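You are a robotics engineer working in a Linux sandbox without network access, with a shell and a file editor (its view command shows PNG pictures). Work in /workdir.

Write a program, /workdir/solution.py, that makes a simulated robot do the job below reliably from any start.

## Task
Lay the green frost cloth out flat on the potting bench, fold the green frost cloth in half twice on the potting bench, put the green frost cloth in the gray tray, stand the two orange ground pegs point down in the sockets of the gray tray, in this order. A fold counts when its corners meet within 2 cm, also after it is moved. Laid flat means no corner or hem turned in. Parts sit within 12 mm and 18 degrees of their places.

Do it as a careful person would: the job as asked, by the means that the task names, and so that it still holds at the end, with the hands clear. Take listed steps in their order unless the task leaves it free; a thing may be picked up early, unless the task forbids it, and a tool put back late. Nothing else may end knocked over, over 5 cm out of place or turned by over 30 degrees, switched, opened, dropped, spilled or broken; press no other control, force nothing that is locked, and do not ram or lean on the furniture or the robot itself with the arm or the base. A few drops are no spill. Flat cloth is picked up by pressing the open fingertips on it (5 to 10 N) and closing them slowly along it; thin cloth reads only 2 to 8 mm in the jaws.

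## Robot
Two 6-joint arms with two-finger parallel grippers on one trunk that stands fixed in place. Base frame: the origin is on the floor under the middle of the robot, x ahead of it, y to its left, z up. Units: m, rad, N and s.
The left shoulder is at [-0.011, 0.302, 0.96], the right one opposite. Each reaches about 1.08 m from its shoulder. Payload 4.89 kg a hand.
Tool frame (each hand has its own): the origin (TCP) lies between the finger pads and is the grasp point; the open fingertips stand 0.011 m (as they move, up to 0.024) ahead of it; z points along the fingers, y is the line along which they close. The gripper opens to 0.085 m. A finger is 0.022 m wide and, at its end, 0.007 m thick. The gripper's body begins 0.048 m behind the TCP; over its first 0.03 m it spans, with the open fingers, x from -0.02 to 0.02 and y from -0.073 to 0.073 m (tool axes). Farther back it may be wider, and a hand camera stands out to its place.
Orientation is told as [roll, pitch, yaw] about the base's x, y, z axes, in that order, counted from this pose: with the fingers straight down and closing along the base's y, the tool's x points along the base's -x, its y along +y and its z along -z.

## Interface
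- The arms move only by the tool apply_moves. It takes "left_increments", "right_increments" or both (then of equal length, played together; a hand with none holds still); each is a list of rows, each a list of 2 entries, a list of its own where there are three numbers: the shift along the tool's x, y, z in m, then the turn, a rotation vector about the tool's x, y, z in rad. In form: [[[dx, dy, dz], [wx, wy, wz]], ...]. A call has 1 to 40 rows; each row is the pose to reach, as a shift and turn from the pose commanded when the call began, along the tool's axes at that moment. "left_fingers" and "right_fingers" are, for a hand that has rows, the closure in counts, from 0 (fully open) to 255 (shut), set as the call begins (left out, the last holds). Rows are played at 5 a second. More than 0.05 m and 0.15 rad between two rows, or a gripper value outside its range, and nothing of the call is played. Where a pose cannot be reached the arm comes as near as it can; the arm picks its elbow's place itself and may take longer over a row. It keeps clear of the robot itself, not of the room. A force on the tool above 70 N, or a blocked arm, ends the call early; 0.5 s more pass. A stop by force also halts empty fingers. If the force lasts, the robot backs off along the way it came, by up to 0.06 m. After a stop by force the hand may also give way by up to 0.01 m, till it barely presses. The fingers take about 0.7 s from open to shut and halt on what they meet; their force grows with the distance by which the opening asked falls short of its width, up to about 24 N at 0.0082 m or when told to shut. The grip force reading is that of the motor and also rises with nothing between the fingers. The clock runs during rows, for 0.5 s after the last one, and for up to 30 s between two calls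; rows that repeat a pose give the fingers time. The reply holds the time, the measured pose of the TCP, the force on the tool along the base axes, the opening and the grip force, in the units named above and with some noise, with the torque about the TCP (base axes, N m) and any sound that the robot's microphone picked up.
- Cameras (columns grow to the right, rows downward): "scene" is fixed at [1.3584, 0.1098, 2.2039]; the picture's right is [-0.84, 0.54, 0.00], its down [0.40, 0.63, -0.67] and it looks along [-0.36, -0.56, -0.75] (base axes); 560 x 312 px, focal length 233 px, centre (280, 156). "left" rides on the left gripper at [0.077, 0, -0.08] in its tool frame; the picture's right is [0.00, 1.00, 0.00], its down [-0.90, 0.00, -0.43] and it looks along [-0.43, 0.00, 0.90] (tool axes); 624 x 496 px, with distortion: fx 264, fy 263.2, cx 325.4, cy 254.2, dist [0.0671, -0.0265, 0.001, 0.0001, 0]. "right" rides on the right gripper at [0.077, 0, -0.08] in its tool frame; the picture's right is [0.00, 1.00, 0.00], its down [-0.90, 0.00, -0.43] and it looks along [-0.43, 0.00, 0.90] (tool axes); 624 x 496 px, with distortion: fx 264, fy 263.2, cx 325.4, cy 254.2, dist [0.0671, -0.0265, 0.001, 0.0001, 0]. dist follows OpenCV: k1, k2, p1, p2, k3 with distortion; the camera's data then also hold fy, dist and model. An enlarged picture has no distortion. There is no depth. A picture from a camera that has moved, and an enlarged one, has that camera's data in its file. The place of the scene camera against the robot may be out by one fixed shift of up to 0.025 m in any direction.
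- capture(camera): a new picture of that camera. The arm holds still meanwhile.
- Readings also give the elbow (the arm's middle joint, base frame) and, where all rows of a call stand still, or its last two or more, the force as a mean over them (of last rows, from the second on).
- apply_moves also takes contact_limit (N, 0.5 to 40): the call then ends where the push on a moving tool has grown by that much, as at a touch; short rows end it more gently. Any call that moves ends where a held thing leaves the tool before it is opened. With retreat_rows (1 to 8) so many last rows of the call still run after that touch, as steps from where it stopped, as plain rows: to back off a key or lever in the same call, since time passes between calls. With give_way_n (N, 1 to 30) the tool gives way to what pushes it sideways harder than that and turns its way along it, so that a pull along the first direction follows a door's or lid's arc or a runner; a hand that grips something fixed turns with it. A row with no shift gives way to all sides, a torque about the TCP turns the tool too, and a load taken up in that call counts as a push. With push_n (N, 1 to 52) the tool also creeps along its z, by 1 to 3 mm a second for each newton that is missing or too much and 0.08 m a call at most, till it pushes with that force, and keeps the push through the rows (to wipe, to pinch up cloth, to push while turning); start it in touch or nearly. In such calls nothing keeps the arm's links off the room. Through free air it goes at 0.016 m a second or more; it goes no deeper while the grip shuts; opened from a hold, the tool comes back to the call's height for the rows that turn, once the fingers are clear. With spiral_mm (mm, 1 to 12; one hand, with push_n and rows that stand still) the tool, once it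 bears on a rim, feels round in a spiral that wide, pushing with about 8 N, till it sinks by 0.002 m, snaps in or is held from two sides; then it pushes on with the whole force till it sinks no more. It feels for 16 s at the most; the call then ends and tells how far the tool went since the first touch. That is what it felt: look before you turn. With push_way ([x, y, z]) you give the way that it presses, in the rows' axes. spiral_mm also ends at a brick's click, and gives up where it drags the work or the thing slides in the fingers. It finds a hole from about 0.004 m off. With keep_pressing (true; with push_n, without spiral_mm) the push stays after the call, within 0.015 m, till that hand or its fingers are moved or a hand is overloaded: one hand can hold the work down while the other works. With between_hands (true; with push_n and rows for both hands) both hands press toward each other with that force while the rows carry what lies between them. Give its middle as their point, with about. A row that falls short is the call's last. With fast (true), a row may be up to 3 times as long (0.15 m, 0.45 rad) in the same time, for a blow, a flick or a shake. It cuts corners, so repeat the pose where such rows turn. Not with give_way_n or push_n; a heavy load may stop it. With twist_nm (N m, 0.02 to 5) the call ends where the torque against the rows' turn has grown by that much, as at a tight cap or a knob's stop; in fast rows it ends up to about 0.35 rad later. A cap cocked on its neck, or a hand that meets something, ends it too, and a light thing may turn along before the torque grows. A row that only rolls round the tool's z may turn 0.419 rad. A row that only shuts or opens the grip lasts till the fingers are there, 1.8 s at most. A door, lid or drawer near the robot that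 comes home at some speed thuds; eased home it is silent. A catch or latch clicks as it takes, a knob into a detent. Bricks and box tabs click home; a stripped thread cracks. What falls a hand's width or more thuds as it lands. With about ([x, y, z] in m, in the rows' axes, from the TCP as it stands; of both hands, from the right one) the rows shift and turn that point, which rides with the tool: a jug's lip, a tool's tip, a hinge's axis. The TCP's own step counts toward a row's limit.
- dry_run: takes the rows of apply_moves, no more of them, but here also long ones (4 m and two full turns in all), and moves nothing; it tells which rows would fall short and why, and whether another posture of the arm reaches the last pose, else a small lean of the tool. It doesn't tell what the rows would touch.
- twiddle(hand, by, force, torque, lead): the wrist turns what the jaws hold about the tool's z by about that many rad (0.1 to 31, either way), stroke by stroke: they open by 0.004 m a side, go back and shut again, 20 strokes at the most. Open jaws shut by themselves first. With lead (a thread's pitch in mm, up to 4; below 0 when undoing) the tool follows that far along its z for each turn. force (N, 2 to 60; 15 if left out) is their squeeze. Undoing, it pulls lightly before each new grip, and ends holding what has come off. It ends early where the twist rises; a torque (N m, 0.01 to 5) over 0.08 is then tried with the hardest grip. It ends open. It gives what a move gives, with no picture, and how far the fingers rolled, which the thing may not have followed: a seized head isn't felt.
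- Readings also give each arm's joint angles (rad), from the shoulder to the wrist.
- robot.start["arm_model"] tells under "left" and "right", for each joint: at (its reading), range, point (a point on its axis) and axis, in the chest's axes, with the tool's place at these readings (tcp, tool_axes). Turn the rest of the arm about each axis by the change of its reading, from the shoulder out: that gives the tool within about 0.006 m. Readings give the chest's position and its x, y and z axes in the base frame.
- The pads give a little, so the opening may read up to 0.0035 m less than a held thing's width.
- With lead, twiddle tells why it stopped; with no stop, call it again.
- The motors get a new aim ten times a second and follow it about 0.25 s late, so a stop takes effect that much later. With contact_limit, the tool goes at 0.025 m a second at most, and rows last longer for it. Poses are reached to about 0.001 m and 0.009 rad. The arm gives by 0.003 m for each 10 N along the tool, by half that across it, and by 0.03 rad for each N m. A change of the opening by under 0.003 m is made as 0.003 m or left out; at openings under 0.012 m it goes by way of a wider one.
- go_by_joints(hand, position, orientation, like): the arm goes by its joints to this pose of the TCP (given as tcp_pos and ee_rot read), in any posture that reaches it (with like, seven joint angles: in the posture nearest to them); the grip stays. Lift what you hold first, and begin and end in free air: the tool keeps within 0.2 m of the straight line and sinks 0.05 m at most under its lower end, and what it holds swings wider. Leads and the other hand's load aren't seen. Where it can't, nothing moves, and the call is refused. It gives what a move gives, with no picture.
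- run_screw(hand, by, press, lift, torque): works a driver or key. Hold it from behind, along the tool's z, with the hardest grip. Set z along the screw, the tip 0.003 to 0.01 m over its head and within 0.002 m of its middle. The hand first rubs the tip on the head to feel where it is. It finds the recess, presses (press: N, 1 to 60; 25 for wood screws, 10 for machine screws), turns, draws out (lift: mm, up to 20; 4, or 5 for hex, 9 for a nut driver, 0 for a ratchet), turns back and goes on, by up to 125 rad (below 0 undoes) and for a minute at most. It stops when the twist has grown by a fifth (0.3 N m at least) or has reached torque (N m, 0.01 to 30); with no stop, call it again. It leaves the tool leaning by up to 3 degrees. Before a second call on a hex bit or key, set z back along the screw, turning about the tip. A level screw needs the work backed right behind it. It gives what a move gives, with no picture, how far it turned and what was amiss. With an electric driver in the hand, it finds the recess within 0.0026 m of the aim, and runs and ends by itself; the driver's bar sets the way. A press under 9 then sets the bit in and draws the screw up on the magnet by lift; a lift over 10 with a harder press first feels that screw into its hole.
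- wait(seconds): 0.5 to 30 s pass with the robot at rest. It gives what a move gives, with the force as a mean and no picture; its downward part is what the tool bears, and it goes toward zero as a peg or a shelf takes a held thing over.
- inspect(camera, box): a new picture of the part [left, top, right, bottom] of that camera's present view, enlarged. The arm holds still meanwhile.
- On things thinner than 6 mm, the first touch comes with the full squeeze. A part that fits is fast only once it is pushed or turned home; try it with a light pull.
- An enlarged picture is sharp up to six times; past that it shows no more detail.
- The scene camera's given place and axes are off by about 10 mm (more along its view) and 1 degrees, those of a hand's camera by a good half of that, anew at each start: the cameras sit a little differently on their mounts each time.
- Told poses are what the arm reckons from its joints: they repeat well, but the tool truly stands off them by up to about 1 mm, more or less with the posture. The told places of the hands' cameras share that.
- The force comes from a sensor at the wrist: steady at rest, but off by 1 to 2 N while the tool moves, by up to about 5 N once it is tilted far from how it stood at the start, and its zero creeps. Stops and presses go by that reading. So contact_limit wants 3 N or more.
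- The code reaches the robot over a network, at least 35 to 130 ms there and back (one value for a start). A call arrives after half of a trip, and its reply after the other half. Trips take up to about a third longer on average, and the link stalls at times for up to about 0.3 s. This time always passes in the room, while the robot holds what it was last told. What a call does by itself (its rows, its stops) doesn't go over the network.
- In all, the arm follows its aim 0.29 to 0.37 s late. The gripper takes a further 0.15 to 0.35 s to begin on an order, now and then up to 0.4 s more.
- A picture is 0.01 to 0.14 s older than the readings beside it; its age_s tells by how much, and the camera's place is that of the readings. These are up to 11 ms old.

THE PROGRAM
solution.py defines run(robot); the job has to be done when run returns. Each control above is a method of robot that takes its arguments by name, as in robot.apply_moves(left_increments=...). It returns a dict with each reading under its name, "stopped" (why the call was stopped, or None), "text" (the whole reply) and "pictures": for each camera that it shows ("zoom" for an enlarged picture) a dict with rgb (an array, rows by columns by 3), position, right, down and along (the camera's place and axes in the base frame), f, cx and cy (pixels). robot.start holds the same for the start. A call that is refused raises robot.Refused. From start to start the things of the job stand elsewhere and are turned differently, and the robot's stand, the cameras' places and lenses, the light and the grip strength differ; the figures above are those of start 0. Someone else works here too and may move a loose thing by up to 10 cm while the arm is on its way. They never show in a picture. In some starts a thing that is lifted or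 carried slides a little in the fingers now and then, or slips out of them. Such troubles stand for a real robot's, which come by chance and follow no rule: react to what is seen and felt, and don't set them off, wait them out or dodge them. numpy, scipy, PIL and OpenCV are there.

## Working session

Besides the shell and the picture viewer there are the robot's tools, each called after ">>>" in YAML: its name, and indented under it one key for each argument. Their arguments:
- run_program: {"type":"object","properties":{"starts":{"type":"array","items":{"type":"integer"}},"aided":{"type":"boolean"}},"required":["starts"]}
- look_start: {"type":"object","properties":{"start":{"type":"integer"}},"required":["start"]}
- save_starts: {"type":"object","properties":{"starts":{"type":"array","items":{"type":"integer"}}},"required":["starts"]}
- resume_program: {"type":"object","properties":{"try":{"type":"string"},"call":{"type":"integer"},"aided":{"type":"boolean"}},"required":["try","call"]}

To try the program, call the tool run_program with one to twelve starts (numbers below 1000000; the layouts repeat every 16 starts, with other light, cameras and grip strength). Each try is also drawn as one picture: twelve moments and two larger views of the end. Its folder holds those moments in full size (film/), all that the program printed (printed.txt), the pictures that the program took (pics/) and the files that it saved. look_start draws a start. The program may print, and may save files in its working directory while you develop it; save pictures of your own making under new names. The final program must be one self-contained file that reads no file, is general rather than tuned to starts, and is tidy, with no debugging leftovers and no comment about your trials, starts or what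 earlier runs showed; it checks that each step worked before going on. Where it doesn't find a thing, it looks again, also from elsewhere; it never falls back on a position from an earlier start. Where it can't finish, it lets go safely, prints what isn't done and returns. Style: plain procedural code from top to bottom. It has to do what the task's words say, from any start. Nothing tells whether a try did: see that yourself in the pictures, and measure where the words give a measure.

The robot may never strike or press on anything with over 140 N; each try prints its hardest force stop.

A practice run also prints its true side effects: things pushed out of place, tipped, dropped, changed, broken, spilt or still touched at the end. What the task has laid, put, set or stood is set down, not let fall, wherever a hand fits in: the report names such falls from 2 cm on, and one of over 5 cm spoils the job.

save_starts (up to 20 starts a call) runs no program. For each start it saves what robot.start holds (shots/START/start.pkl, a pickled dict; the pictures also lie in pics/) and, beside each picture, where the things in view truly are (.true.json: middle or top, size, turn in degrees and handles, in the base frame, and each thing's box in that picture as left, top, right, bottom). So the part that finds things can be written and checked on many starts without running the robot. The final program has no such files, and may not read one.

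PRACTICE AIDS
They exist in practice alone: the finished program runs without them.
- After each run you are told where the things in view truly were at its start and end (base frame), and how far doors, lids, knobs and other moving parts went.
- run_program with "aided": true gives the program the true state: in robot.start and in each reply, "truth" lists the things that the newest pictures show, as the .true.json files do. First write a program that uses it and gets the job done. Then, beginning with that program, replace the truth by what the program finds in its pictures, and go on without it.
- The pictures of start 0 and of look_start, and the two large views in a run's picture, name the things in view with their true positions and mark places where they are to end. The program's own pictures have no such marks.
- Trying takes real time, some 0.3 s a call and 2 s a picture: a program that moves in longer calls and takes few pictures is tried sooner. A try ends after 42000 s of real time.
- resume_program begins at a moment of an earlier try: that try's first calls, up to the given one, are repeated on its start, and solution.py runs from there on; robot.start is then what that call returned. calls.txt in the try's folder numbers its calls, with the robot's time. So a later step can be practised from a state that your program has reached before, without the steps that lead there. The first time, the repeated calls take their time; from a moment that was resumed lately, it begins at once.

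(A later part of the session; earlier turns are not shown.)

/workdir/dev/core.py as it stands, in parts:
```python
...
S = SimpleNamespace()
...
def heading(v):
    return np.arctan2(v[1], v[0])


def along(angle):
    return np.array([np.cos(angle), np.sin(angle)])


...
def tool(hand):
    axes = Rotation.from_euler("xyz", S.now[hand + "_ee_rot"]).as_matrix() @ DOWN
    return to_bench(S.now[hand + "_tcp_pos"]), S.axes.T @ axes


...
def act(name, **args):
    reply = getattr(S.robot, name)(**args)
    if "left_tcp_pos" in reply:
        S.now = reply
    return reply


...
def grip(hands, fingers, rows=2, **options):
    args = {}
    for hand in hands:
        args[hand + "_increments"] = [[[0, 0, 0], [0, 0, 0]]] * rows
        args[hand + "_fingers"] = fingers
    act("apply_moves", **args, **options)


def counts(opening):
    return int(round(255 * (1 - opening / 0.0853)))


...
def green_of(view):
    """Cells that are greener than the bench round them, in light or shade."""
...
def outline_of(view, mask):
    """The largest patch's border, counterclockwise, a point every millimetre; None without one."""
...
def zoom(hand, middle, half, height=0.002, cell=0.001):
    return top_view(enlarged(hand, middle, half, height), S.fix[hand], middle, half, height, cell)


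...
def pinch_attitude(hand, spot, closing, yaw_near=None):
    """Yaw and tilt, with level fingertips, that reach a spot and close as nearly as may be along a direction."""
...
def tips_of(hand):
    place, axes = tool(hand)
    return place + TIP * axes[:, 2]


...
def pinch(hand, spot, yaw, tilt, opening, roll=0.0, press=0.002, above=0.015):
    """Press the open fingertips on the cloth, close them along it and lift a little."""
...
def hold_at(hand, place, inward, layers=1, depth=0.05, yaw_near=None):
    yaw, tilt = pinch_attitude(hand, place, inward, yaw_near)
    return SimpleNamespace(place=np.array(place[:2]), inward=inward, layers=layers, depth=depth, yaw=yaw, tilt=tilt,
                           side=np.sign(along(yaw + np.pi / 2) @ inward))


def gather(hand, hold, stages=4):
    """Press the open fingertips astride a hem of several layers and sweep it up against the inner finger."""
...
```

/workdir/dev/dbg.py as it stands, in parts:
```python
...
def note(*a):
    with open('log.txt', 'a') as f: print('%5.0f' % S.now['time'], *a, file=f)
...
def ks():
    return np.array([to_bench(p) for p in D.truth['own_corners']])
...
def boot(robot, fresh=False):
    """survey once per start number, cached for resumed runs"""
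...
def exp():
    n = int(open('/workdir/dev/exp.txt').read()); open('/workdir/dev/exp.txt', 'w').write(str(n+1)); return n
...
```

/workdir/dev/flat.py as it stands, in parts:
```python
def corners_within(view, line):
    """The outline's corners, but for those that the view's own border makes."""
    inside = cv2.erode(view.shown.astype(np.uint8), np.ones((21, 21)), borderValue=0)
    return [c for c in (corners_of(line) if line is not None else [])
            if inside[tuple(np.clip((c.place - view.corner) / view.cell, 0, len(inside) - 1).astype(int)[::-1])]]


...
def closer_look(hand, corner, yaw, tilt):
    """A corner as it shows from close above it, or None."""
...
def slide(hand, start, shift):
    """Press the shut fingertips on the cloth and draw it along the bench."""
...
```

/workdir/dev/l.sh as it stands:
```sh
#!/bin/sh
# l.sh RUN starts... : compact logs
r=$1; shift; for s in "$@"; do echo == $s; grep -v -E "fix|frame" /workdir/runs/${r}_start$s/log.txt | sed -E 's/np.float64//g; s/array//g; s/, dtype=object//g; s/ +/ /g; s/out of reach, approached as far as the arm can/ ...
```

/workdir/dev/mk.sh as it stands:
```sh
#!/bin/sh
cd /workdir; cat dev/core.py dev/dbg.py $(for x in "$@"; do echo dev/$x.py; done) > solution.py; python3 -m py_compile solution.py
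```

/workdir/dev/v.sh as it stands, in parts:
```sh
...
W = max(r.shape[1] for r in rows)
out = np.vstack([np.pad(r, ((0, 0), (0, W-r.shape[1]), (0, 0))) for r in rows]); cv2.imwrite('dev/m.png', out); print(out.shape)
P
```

```bash
cd /workdir; X="over open|hang open|away open" W=140 dev/l.sh 054 2 11 14
```

```text
== 2
 4 area 0.206 hems 0 [([-135,-603],0.3),([-49,-426],-0.1)]
 14 pinch right z 0.0234 F 2 5 0.0017 k2 59
 32 tail (([-0.202,-0.242]),(1.1)) k2 83
 40 pinch left z 0.0242 F 0 4 0.0 k0 38
 50 pinch left z 0.0230 F 1 4 0.0017 k0 25
 64 span 0.518 [(0.0017,'k0 24',0),(0.0017,'k2 76',0)] [0.2,3.4,-0.9]
 78 tips [(([-0.125,-0.573]),(-0.8)),(([-0.048,-0.378]),(-0.1))]
 86 pinch right z 0.0230 F 1 4 0.0017 k1 13
 98 span 0.327 [(0.0017,'k0 25',-162),(0.0017,'k1 14',-90)] [-2.3,2.9,-4.1]
 115 area 0.720 hems 2 [([72,-550],-2.0),([137,-211],-0.1),([-227,-174],1.0),([-243,-547],0.5)]
 124 pinch right z 0.0232 F 1 5 0.0012 k2 22
 134 pinch right z 0.0220 F 2 6 0.0019 k2 7
 143 pinch left z 0.0239 F 1 5 0.0017 k3 17
 149 span 0.348 [(0.0017,'k3 16',90),(0.0017,'k2 7',-90)] [-3.0,2.3,-4.3]
 166 tips [(([ 0.063,-0.603]),(-0.4)),(([ 0.093,-0.232]),(0.3)),(([ 0.093,-0.271]),-4.0)]
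 174 pinch right z 0.0224 F 1 4 0.0017 k0 21
 186 span 0.447 [(0.0017,'k3 16',-90),(0.0017,'k0 21',-90)] [-2.1,2.7,-4.1]
 204 area 0.992 hems 4 [([121,-639],0.9),([124,-191],0.5),([-247,-189],0.4),([-252,-637],1.2)]
 204 FLAT
 213 pinch right z 0.0232 F 1 5 0.0017 k1 15
 223 pinch left z 0.0242 F 1 4 0.0019 k2 23
 229 span 0.434 [(0.0017,'k2 24',90),(0.0017,'k1 15',-90)] [-2.3,2.2,-4.3]
 239 low [-0.2229 -0.1829] [-0.2325 -0.6305]
 239 look K [[-233,-631,1],[-113,-629,128],[-115,-199,121],[-223,-183,1]] d [175. 430. 162. 448.]
 242 [([-0.203,-0.2 ,0.012]),([-0.212,-0.614,0.013])]
 251 F1 K [[-233,-631,1],[-225,-630,8],[-224,-188,7],[-223,-183,1]] d [ 11. 442. 8. 448.]
 251 box [[-0.225,-0.186],[-0.049,-0.172],[-0.048,-0.637],[-0.232,-0.629]]
 268 grip 0.0031
 274 [-0.122 -0.238 0.029]
 279 F2 K [[-181,-311,5],[-173,-292,40],[-224,-188,7],[-223,-183,1]] max3 135 max2 135
 279 box [[-0.224,-0.186],[-0.048,-0.172],[-0.04,-0.404],[-0.228,-0.416]]
 303 grip left 0.0029 -2.4405659010552685 0.28508856031547347
 310 hung K [[64,-110,18],[80,-92,22],[118,101,360],[119,103,349]] max3 406 max2 221
 322 tray K [[57,-113,18],[74,-97,21],[-92,-84,18],[-93,-73,18]] max3 169 max2 169
 325 heads [(0.0),(0.0)]
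 336 peg grip left (0.6,0.0) [-0.226 0.0687] [-0.006 -1. ] level 0.0150 0.0108
 343 slant 0.6 0.5900000000000003
 343 ring 0.3 [0.0018 0. ]
 348 seated [-0.1556 0.06 0.0159] 0.0108
 354 heads [(0.7),(0.0)]
 364 peg grip left (0.6,0.0) [-0.2256 -0.0689] [0.003 1. ] level 0.0145 0.0108
 372 slant 0.6 0.5700000000000003
 372 ring 0.0 [0.0018 0.0018]
 376 seated [-0.1545 -0.059 0.0162] 0.0108
 382 heads [(0.68),(0.76)]
 382 end K [[57,-113,18],[75,-96,21],[-92,-83,18],[-92,-71,18]] max3 169 max2 169
== 11
 4 area 0.168 hems 0 [([-102,-532],0.8),([-38,-490],0.0),([-68,-310],-0.9),([-209,-282],-2.1),([-232,-278],-2.0)]
 14 pinch right z 0.0219 F 1 5 0.0015 k2 63
 33 tail (([-0.179,-0.199]),(-4.4)) k2 89
 42 pinch left z 0.0218 F 1 5 0.0019 k0 25
 54 span 0.490 [(0.0019,'k0 25',0),(0.0015,'k2 90',0)] [-0.7,2.1,-0.8]
 68 tips [(([-0.135,-0.61 ]),(-2.6)),(([-0.125,-0.553]),(-0.7)),(([-0.097,-0.323]),(-0.2))]
 78 pinch right z 0.0217 F 1 5 0.0019 k1 24
 91 span 0.281 [(0.0019,'k0 28',-162),(0.0019,'k1 24',-90)] [-0.8,0.7,-1.7]
 109 area 0.685 hems 2 [([99,-516],1.0),([97,-143],-0.5),([-205,-150],0.4),([-219,-514],1.0)]
 116 slide [-0.194 -0.489] [ 0. -0.06] 0.0 [0.2,2.4,3.3]
 119 area 0.683 hems 2 [([101,-529],0.8),([57,-164],-0.8),([-245,-203],0.6),([-214,-571],0.9)]
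 128 STOP stopped in row 3 (right hand): the force on the tool passed its limit at 86 N (the readings are from after the
 128 pinch right z 0.0220 F 2 7 0.0 k2 28
 138 STOP stopped in row 1 (right hand): the force on the tool passed its limit at 93 N (the readings are from after the
 138 pinch right z 0.0206 F 1 6 0.0 k2 28
 147 STOP stopped in row 1 (right hand): the force on the tool passed its limit at 116 N (the readings are from after th
 147 pinch right z 0.0184 F 2 6 0.0015 k2 22
 158 pinch left z 0.0216 F 1 5 0.0015 k3 17
 166 span 0.372 [(0.0015,'k3 17',90),(0.0011,'k2 23',-90)] [-1.2,0.1,-1.9]
 182 tips [(([ 0.093,-0.198]),(-0.1)),(([ 0.1 ,-0.364]),-4.0)]
 192 pinch right z 0.0218 F 0 4 0.0019 k0 15
 204 span 0.436 [(0.0015,'k3 17',-90),(0.0015,'k0 15',-90)] [-1.2,0.2,-2.6]
 222 area 0.938 hems 2 [([144,-638],1.1),([103,-188],-0.4),([-231,-193],1.3)]
 232 SHORT {'right': (([-0.22,-0.63,0.03]),([-0.2192191 ,-0.63289327,0.00894122,-0.71622764,0. ,0.07 ]))} ["right hand : row 2 (row 2: the a
 235 pinch right z 0.0305 F 0 0 0.0004 k1 34
 241 SHORT {'right': (([-0.21,-0.63,0.03]),([-0.21404953,-0.62722965,0.00894122,-0.68173518,0. ,0.07 ]))} ["right hand : row 2 (row 2: the a
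 244 pinch right z 0.0317 F 0 0 0.0 k1 51
 251 SHORT {'right': (([-0.21,-0.62,0.03]),([-0.20873431,-0.62030928,0.00894122,-0.67961141,0. ,0.07 ]))} ["right hand : row 3 (row 3: the a
 254 pinch right z 0.0258 F 0 0 0.0011 k1 31
 259 area 0.936 hems 2 [([144,-638],0.7),([104,-188],-0.2),([-231,-193],1.3)]
 268 SHORT {'right': (([-0.21,-0.62,0.03]),([-0.20788268,-0.62313139,0.00894122,-0.78539816,0. ,0.07 ]))} ["right hand : row 2 (row 2: the a
 271 pinch right z 0.0264 F -0 -0 0.0019 k1 27
 282 pinch left z 0.0218 F 1 6 0.0015 k2 22
 290 span 0.446 [(0.0015,'k2 21',90),(0.0019,'k1 27',-90)] [-1.5,0.7,-2.7]
 310 area 0.984 hems 2 [([161,-194],-0.3),([-212,-196],1.2),([-214,-649],0.2)]
 310 UNFINISHED slow
== 14
 5 area 0.156 hems 0 [([-32,-577],-1.9),([11,-391],0.6),([-48,-369],-0.4),([-88,-299],-2.5),([-179,-388],-1.4)]
 14 pinch right z 0.0233 F 0 3 0.0019 k3 67
 34 tail (([-0.229,-0.284]),(-0.3)) k3 85
 43 pinch left z 0.0238 F 1 4 0.0019 k1 25
 59 span 0.525 [(0.0019,'k1 24',0),(0.0019,'k3 85',0)] [0.1,3.1,-0.1]
 72 tips [(([ 0.001,-0.495]),(1.3))]
 82 pinch right z 0.0233 F 1 4 0.0011 k2 23
 92 pinch right z 0.0220 F 1 4 0.0019 k2 5
 102 span 0.410 [(0.0019,'k1 24',-162),(0.0019,'k2 5',-90)] [-0.5,0.8,-0.9]
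 120 area 0.770 hems 2 [([95,-638],-1.2),([87,-179],0.0),([-181,-175],0.6),([-203,-625],0.2)]
 129 pinch right z 0.0234 F 1 4 0.0019 k3 24
 139 pinch left z 0.0237 F 0 3 0.0015 k0 17
 146 span 0.426 [(0.0015,'k0 16',90),(0.0019,'k3 24',-90)] [-0.9,1.0,-1.0]
 166 area 0.977 hems 0 [([159,-187],0.5),([-217,-640],1.3)]
 182 pinch right z 0.0236 F 1 4 0.0015 k2 22
 192 pinch left z 0.0237 F 1 4 0.0022 k1 13
 200 span 0.432 [(0.0022,'k1 13',90),(0.0015,'k2 21',-90)] [-0.6,1.0,-0.7]
 219 area 0.994 hems 4 [([163,-622],0.7),([161,-179],-1.0),([-206,-166],0.0),([-208,-616],-1.2)]
 219 FLAT
 228 pinch right z 0.0234 F 1 5 0.0019 k3 23
 238 pinch left z 0.0238 F 1 4 0.0015 k0 23
 245 span 0.434 [(0.0011,'k0 23',90),(0.0019,'k3 24',-90)] [-0.5,-0.5,-0.8]
 255 STOP stopped in row 10 (left hand): the held thing left the tool; the commanded pose is now the measured one
```

```bash
cd /workdir; X="over open|hang open|away open|pinch.* 0.00(1[4-9]|2[0-4]?) k. [123]" W=110 dev/l.sh 054 0 1 3 5 9
```

```text
== 0
 5 area 0.195 hems 0 [([-97,-580],0.0),([-37,-479],-0.5),([-71,-362],-2.4),([-198,-278],-2.3)]
 14 pinch right z 0.0232 F 2 5 0.0024 k2 63
 35 tail (([-0.224,-0.323]),(-2.9)) k2 81
 44 STOP stopped in row 3 (left hand): the held thing left the tool; the commanded pose is now the measured on
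 44 pinch left z 0.0249 F 2 4 0.0 k0 40
 71 span 0.515 [(0.002,'k0 28',-4),(0.0024,'k2 78',0)] [-0.1,2.5,-1.0]
 85 tips [(([-0.051,-0.426]),(-0.5))]
 106 span 0.338 [(0.0024,'k0 27',-164),(0.002,'k1 24',-97)] [-2.2,-0.3,-0.3]
 125 area 0.486 hems 1 [([-12,-571],-1.3),([21,-209],-1.1),([-40,-194],-2.4),([-232,-565],1.3)]
 151 span 0.363 [(0.0017,'k3 14',94),(0.0017,'k2 22',-98)] [-2.4,0.4,-0.4]
 160 STOP stopped in row 26 (right hand): the held thing left the tool; the commanded pose is now the measured
 181 area 0.157 hems 0 [([-208,-262],-0.6)]
 190 pinch right z 0.0251 F 2 4 0.0041 k2 67
 207 tail (([-0.212,-0.268]),(-3.9)) k0 139
 216 STOP stopped in row 3 (left hand): the held thing left the tool; the commanded pose is now the measured o
 216 pinch left z 0.0256 F 0 3 0.0 k2 43
 240 span 0.428 [(0.0024,'k2 12',-3),(0.0041,'k0 137',0)] [-0.7,2.6,0.3]
 253 tips [(([-0.027,-0.404]),-4.0)]
 262 pinch right z 0.0232 F 0 4 0.0027 k1 33
 273 span 0.325 [(0.0027,'k2 13',-164),(0.0027,'k1 34',-96)] [-2.0,-0.4,-0.1]
 292 area 0.255 hems 0 [([24,-539],0.4),([-113,-568],-0.4)]
 292 UNFINISHED slow
== 1
 4 area 0.271 hems 0 [([48,-478],0.9),([-161,-338],-1.9),([-228,-446],-2.3),([-159,-546],-2.4),([-114,-646],-1
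 34 tail (([-0.233,-0.268]),(0.4)) k3 24
 60 span 0.575 [(0.0021,'k1 31',-3),(0.0021,'k3 24',0)] [2.0,1.1,-0.4]
 73 tips [(([-0.085,-0.546]),-4.0)]
 83 pinch right z 0.0223 F 1 5 0.0023 k2 58
 94 span 0.415 [(0.0021,'k1 31',-167),(0.0023,'k2 59',-90)] [-2.1,-0.1,-1.0]
 112 area 0.334 hems 1 [([-32,-664],-0.8),([-41,-203],-2.3),([-129,-198],-1.0),([-184,-236],0.8),([-140,-654],
 142 tail None k0 17
 144 tail (([-0.064,-0.292]),(-2.8)) k0 18
 144 no stance left None
 171 tail (([-0.211,-0.385]),(0.5)) k0 17
 180 pinch left z 0.0254 F 1 5 0.0013 k2 40
 191 SHORT {'left': (([-0.21,-0.39,0.07]),([-0.2036716 ,-0.39444529,0.09335402,0.84410734,0. ,-0.23253955])),'
 192 SHORT {'left': (([-0.21,-0.39,0.07]),([-0.17 ,-0.20677045,0.49554495,0. ,0. ,-0.35 ])),'right': (([ 0. ,-
 195 SHORT {'left': (([-0.21,-0.39,0.07]),([None,None,(0.1747)]))} ['left hand : row 1 (row 1: the arm would m
 197 SHORT {'left': (([-0.21,-0.39,0.07]),([-0.45 ,0.5131737,0.36 ,0. ,0. ,0. ]))} ['left hand : row 1 (row 1:
 198 SHORT {'left': (([-0.21,-0.39,0.07]),([-0.45 ,0.5131737,0.36 ,0. ,0. ,0. ]))} ['left hand : row 1 (row 1:
 199 SHORT {'right': (([ 0. ,-0.58,0.14]),([-0.3097 ,-0.21465]))} ['right hand : row 1 (row 1: the arm would m
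 200 SHORT {'right': (([ 0. ,-0.58,0.14]),([ 0.04676,-0.37338,0.24 ]))} ['right hand : row 1 (row 1: the arm w
 203 tail (([-0.107,-0.291]),(-0.8)) k0 17
 233 span 0.479 [(0.0021,'k3 169',-2),(0.0017,'k0 18',0)] [1.8,1.6,-0.7]
 247 tips [(([-0.018,-0.513]),-4.0)]
 270 span 0.470 [(0.0021,'k3 140',-167),(0.0017,'k1 15',-90)] [-0.8,0.6,-0.9]
 283 tips [(([-0.023,-0.514]),(0.1)),(([-0.138,-0.276]),(-2.4))]
 303 span 0.117 [(0.0021,'k2 134',-167),(0.0021,'k2 12',-90)] [-1.5,0.4,-0.9]
 321 area 0.199 hems 0 [([2,-218],-0.7),([-222,-281],-0.6),([-211,-323],-1.3)]
 321 UNFINISHED slow
== 3
 5 area 0.222 hems 0 [([-114,-256],-1.1),([-126,-465],-2.4),([-71,-581],-0.7)]
 13 pinch right z 0.0232 F 2 4 0.0019 k2 81
 34 tail (([-0.202,-0.249]),(-5.4)) k2 109
 44 pinch left z 0.0238 F 1 4 0.0003 k0 41
 70 span 0.490 [(0.0016,'k0 43',0),(0.0026,'k2 114',0)] [0.7,1.8,-1.0]
 83 tips [(([-0.166,-0.621]),(-2.2)),(([-0.112,-0.553]),(0.2)),(([-0.068,-0.338]),(0.3))]
 104 span 0.297 [(0.0016,'k0 38',-162),(0.0019,'k1 24',-90)] [0.2,1.3,0.0]
 122 area 0.654 hems 1 [([83,-535],0.4),([-196,-173],0.7),([-231,-538],0.8)]
 147 span 0.344 [(0.0019,'k3 23',90),(0.0016,'k2 19',-90)] [-0.1,0.7,0.3]
 163 tips [(([ 0.075,-0.561]),(-2.8)),(([ 0.087,-0.197]),(-0.1)),(([ 0.09,-0.24]),-4.0)]
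 173 STOP stopped in row 3 (right hand): the held thing left the tool; the commanded pose is now the measured 
 173 pinch right z 0.0251 F 1 3 0.0 k0 51
 186 STOP stopped in row 17 (right hand): the held thing left the tool; the commanded pose is now the measured
 207 area 0.201 hems 0 [([-29,-276],-0.8),([-216,-254],-1.7),([-254,-332],-2.1),([-178,-444],-2.4)]
 216 pinch right z 0.0242 F 2 4 0.0019 k3 71
 232 tail (([-0.194,-0.345]),(-1.5)) k0 184
 240 pinch left z 0.0243 F 2 4 0.0026 k2 78
 256 span 0.364 [(0.0029,'k2 97',0),(0.0019,'k0 181',0)] [-0.6,3.7,0.3]
 269 tips [(([-0.127,-0.286]),(-2.0)),(([-0.149,-0.217]),(-2.5)),(([-0.12 ,-0.485]),-4.0)]
 277 pinch right z 0.0256 F 1 4 0.0026 k3 49
 289 pinch right z 0.0320 F -1 0 0.0003 k3 33
 310 span 0.218 [(0.0026,'k2 80',-161),(0.0019,'k3 24',-90)] [-0.3,1.7,0.8]
 329 area 0.454 hems 0 [([123,-199],-1.9),([-163,-145],-1.8),([-202,-412],1.0)]
 329 UNFINISHED slow
== 5
 5 area 0.178 hems 0 [([-126,-565],-2.0),([-91,-541],-0.4),([-47,-391],-2.0),([-242,-368],-2.4),([-165,-563],0
 14 pinch right z 0.0241 F 1 4 0.0028 k2 67
 34 tail (([-0.151,-0.165]),(0.8)) k2 82
 42 STOP stopped in row 3 (left hand): the held thing left the tool; the commanded pose is now the measured on
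 42 pinch left z 0.0238 F 1 4 0.0 k0 38
 52 pinch left z 0.0226 F 1 3 0.0 k0 40
 62 STOP stopped in row 3 (left hand): the held thing left the tool; the commanded pose is now the measured on
 62 pinch left z 0.0206 F 2 4 0.0 k0 38
 89 tail (([-0.189,-0.208]),(-0.0)) k2 82
 98 pinch left z 0.0239 F 0 3 0.0012 k0 23
 123 span 0.504 [(0.0016,'k0 17',-1),(0.0024,'k2 84',0)] [1.7,2.9,-0.3]
 137 tips [(([-0.149,-0.615]),(-0.8)),(([-0.113,-0.53 ]),(-1.3)),(([-0.058,-0.38 ]),(0.3))]
 157 span 0.320 [(0.0016,'k0 13',-162),(0.002,'k1 24',-90)] [2.0,3.1,-1.2]
 177 area 0.680 hems 1 [([117,-180],-1.9),([-185,-174],0.0),([-239,-539],1.3)]
 203 span 0.365 [(0.002,'k3 24',90),(0.0016,'k2 22',-90)] [2.4,5.4,-1.1]
 210 STOP stopped in row 15 (right hand): the held thing left the tool; the commanded pose is now the measured
 231 area 0.217 hems 0 [([37,-315],-1.4),([-70,-237],-2.4),([-237,-295],-0.7),([-97,-459],0.1)]
 240 pinch right z 0.0338 F -0 -1 0.0 k1 138
 269 tail (([-0.215,-0.243]),(0.6)) k1 195
 292 span 0.452 [(0.002,'k3 24',0),(0.0016,'k1 190',0)] [-0.2,2.8,0.3]
 305 tips [(([ 0.002,-0.49 ]),(-2.8)),(([ 0.04,-0.43]),(0.4))]
 327 span 0.417 [(0.002,'k3 23',-162),(0.0016,'k0 16',-92)] [2.3,5.2,-0.8]
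 346 area 0.781 hems 1 [([84,-630],0.5),([-189,-167],1.2),([-213,-616],-1.3)]
 346 UNFINISHED slow
== 9
 4 area 0.211 hems 0 [([-129,-603],-1.6),([-45,-509],-1.7),([-73,-398],-1.8)]
 14 pinch right z 0.0241 F 2 6 0.0022 k2 70
 36 tail (([-0.22 ,-0.308]),(1.1)) k2 100
 45 pinch left z 0.0261 F 1 4 0.0 k0 41
 72 span 0.512 [(0.0015,'k0 27',-1),(0.0022,'k2 99',0)] [0.7,1.6,-0.7]
 88 tips [(([-0.134,-0.56 ]),(0.4)),(([-0.086,-0.41 ]),(0.0))]
 110 span 0.317 [(0.0015,'k0 26',-165),(0.0019,'k1 24',-90)] [0.4,1.6,0.4]
 129 area 0.432 hems 2 [([-21,-555],0.8),([17,-259],-2.1),([-10,-186],-0.4),([-195,-174],0.6),([-227,-541],1.1
 156 span 0.344 [(0.0019,'k3 23',109),(0.0015,'k2 16',-90)] [0.9,1.5,0.7]
 175 tips [(([-0.17 ,-0.563]),(-0.2)),(([-0.048,-0.211]),(-0.7))]
 199 span 0.422 [(0.0019,'k3 24',-71),(0.0015,'k0 14',-90)] [0.4,1.3,0.6]
 217 area 0.567 hems 1 [([-18,-632],-0.5),([-227,-184],0.9),([-222,-632],-1.4)]
 224 SHORT {'right': (([-0.21,-0.62,0.03]),([-0.21378646,-0.62195681,0.00894122,-0.77996992,0. ,0.07 ]))} ["ri
 244 span 0.424 [(0.0015,'k2 15',109),(0.0019,'k1 24',-90)] [1.5,1.7,0.9]
 265 area 0.706 hems 0 [([-13,-185],0.1),([-286,-176],-0.9),([-284,-629],-1.4)]
 273 slide [-0.05 -0.404] [ 0.143 -0.012] 0.0 [-1.0,-0.3,-0.1]
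 276 area 0.756 hems 0 [([3,-187],-0.6),([-287,-189],-0.6)]
 284 slide [-0.015 -0.4 ] [ 0.127 -0.012] 0.0 [-0.2,0.7,0.0]
 287 area 0.786 hems 0 [([19,-191],-1.4),([-288,-189],-0.2)]
 287 UNFINISHED slow
```

```bash
cd /workdir
ls runs/054_start2/*.jpg | xargs -n1 basename | tail -22 | tr '\n' ' '; python3 - <<'E'
import cv2, numpy as np, glob
def row(fs,H=300):
    ims=[]
    for f in fs:
        im=cv2.imread(f); im=cv2.resize(im,(im.shape[1]*H//im.shape[0],H),interpolation=cv2.INTER_AREA); cv2.putText(im,f[9:-4],(3,13),0,0.45,(0,255,255),1); ims.append(im)
    return np.hstack(ims)
a=sorted(glob.glob('runs/054_start2/*.jpg'))
r1=[f for f in a if 'over' in f][-3:]+[f for f in a if 'c1' in f or 'tray' in f]
r2=sorted(glob.glob('runs/054_start1[14]/*ear.jpg'))[:6]
rows=[row(r1),row(r2)]; W=max(r.shape[1] for r in rows)
cv2.imwrite('dev/m.png',np.vstack([np.pad(r,((0,0),(0,W-r.shape[1]),(0,0))) for r in rows]))
E
```

```text
20_close.jpg 21_hang.jpg 22_away.jpg 23_over.jpg 24_close.jpg 25_close.jpg 26_hang.jpg 27_low.jpg 28_low.jpg 29_over.jpg 30_c1.jpg 31_c1.jpg 32_over.jpg 33_c2.jpg 34_tray.jpg 35_kit.jpg 36_peg.jpg 37_hand.jpg 38_kit.jpg 39_peg.jpg 40_hand.jpg 41_kit.jpg 
```

View /workdir/dev/m.png

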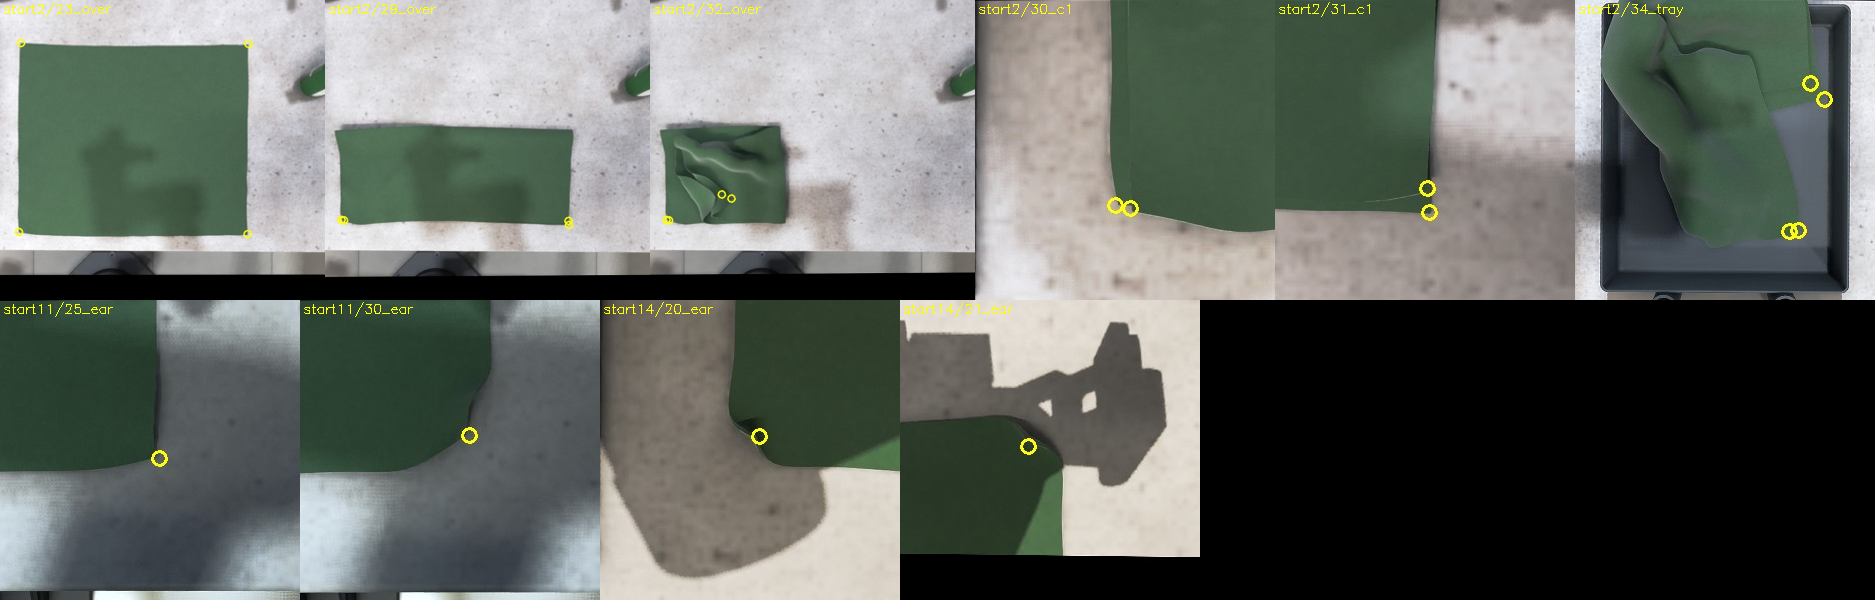

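```bash
cd /workdir; sed -n '22,32p' runs/054_start5/calls.txt | tr '\n' ';'; echo; awk '$2>118 && $2<130' runs/054_start11/calls.txt | tr '\n' ';'; cat > dev/x20.py <<'E'


def inhand(hand):
    place, axes = tool(hand); act('capture', camera=hand); K = (ks() - place) @ axes; i = np.linalg.norm(K, axis=1).argmin()
    return 'open %.4f k%d %s' % (S.now[hand + '_opening'], i, (K[i] * 1000).round())

def variant(hand, c, v, yaw_near):
    kind, skew, a, b = v
    u = along(heading(c.inward) + skew); base = c.place + 0.016 * c.inward; base = base - ((base - c.place) @ u) * u
    if kind == 'g':
        hold = hold_at(hand, base, u, 1, a, yaw_near); gather(hand, hold, b)
    else:
        st = pinch_attitude(hand, base + (a + b) / 2 * u, u, yaw_near)
        pinch(hand, base + (a + b) / 2 * u, *st, b - a, float(kind) * np.sign(along(st[0] + np.pi / 2) @ u))
    note(v, inhand(hand))
    return S.now[hand + '_opening'] > 0.00135

def run(robot):
    boot(robot); hand = 'right' if N == 11 else 'left'
    plan = eval(open('/workdir/dev/plan.txt').read())[exp()]
    act('capture', camera=hand); K = ks(); t = tips_of(hand); i = np.linalg.norm(K - t, axis=1).argmin()
    view = zoom(hand, K[i][:2], 0.07, cell=0.0005); line = outline_of(view, green_of(view))
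    c = min(corners_within(view, line), key=lambda c: np.linalg.norm(c.place - K[i][:2])); yaw = S.aim[hand][3]
    note('corner', (K[i] * 1000).round(), c.place.round(4), c.inward.round(2), round(c.angle, 2))
    for v in plan:
        if variant(hand, c, v, yaw): break
        grip([hand], counts(0.04)); c = closer_look(hand, c, *pinch_attitude(hand, c.place, c.inward, yaw))
E
cat > dev/plan.txt <<'E'
[[('g',0,0.046,3),('g',0.4,0.05,3),('g',0.785,0.055,3)],
 [('0.07',0.4,-0.005,0.047),('0.15',0,-0.005,0.037),('0',0,0.01,0.066)],
 [('0.15',0,-0.005,0.037),('0.15',0,-0.005,0.047),('g',0.4,0.05,3)],
 [('0',0,0.01,0.066),('0.07',0.785,-0.005,0.055)]]
E
echo 0 > dev/exp.txt; dev/mk.sh flat x20
```

```text
22 37.9 s apply_moves;23 39.5 s apply_moves;24 40.5 s apply_moves;25 42.5 s apply_moves;26 44.2 s apply_moves;27 46.0 s apply_moves;28 46.1 s inspect;29 47.5 s apply_moves;30 49.1 s apply_moves;31 50.1 s apply_moves;32 52.4 s apply_moves;
59 119.3 s apply_moves;60 119.4 s inspect;61 122.0 s apply_moves;62 122.1 s inspect;63 124.2 s apply_moves;64 125.9 s apply_moves;65 126.9 s apply_moves;66 128.5 s apply_moves;
```

```bash
cd /workdir; ls dev; cat dev/plan.txt; cat dev/exp.txt; cat dev/x20.py; wc -l dev/*.py
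```

```text
cal
cal.py
core.py
dbg.py
e1.py
e10.py
e2.py
e3.py
e4.py
e5.py
e6.py
e7.py
e8.py
e9.py
exp.txt
flat.py
flat_old.py
fold.py
fold_old.py
geo.py
kin.py
l.sh
left.png
lib0.py
lib1.py
m.png
main.py
mk.sh
mock.py
montage.py
pegs.py
plan.txt
right.png
scene.png
show.py
t1.py
t2.py
t3.py
t4.py
t5.py
t6.py
t7.py
v.sh
x1.py
x10.py
x11.py
x12.py
x13.py
x14.py
x15.py
x16.py
x17.py
x18.py
x19.py
x2.py
x20.py
x3.py
x4.py
x5.py
x6.py
x7.py
x8.py
x9.py
[[('g',0,0.046,3),('g',0.4,0.05,3),('g',0.785,0.055,3)],
 [('0.07',0.4,-0.005,0.047),('0.15',0,-0.005,0.037),('0',0,0.01,0.066)],
 [('0.15',0,-0.005,0.037),('0.15',0,-0.005,0.047),('g',0.4,0.05,3)],
 [('0',0,0.01,0.066),('0.07',0.785,-0.005,0.055)]]
0


def inhand(hand):
    place, axes = tool(hand); act('capture', camera=hand); K = (ks() - place) @ axes; i = np.linalg.norm(K, axis=1).argmin()
    return 'open %.4f k%d %s' % (S.now[hand + '_opening'], i, (K[i] * 1000).round())

def variant(hand, c, v, yaw_near):
    kind, skew, a, b = v
    u = along(heading(c.inward) + skew); base = c.place + 0.016 * c.inward; base = base - ((base - c.place) @ u) * u
    if kind == 'g':
        hold = hold_at(hand, base, u, 1, a, yaw_near); gather(hand, hold, b)
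    else:
        st = pinch_attitude(hand, base + (a + b) / 2 * u, u, yaw_near)
        pinch(hand, base + (a + b) / 2 * u, *st, b - a, float(kind) * np.sign(along(st[0] + np.pi / 2) @ u))
    note(v, inhand(hand))
    return S.now[hand + '_opening'] > 0.00135

def run(robot):
    boot(robot); hand = 'right' if N == 11 else 'left'
    plan = eval(open('/workdir/dev/plan.txt').read())[exp()]
    act('capture', camera=hand); K = ks(); t = tips_of(hand); i = np.linalg.norm(K - t, axis=1).argmin()
    view = zoom(hand, K[i][:2], 0.07, cell=0.0005); line = outline_of(view, green_of(view))
    c = min(corners_within(view, line), key=lambda c: np.linalg.norm(c.place - K[i][:2])); yaw = S.aim[hand][3]
    note('corner', (K[i] * 1000).round(), c.place.round(4), c.inward.round(2), round(c.angle, 2))
    for v in plan:
        if variant(hand, c, v, yaw): break
        grip([hand], counts(0.04)); c = closer_look(hand, c, *pinch_attitude(hand, c.place, c.inward, yaw))
    56 dev/cal.py
   609 dev/core.py
    77 dev/dbg.py
    23 dev/e1.py
    14 dev/e10.py
    14 dev/e2.py
    23 dev/e3.py
    32 dev/e4.py
    39 dev/e5.py
    24 dev/e6.py
    10 dev/e7.py
    33 dev/e8.py
    13 dev/e9.py
   370 dev/flat.py
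   229 dev/flat_old.py
    68 dev/fold.py
    68 dev/fold_old.py
    18 dev/geo.py
    30 dev/kin.py
    78 dev/lib0.py
   158 dev/lib1.py
    20 dev/main.py
    87 dev/mock.py
    17 dev/montage.py
   113 dev/pegs.py
     9 dev/show.py
    16 dev/t1.py
    32 dev/t2.py
    14 dev/t3.py
    15 dev/t4.py
    12 dev/t5.py
    24 dev/t6.py
    16 dev/t7.py
    24 dev/x1.py
     2 dev/x10.py
     2 dev/x11.py
    49 dev/x12.py
    17 dev/x13.py
    12 dev/x14.py
    21 dev/x15.py
    20 dev/x16.py
    26 dev/x17.py
    34 dev/x18.py
    17 dev/x19.py
    48 dev/x2.py
    27 dev/x20.py
    28 dev/x3.py
    38 dev/x4.py
    33 dev/x5.py
    18 dev/x6.py
    18 dev/x7.py
    25 dev/x8.py
    14 dev/x9.py
  2834 total
```

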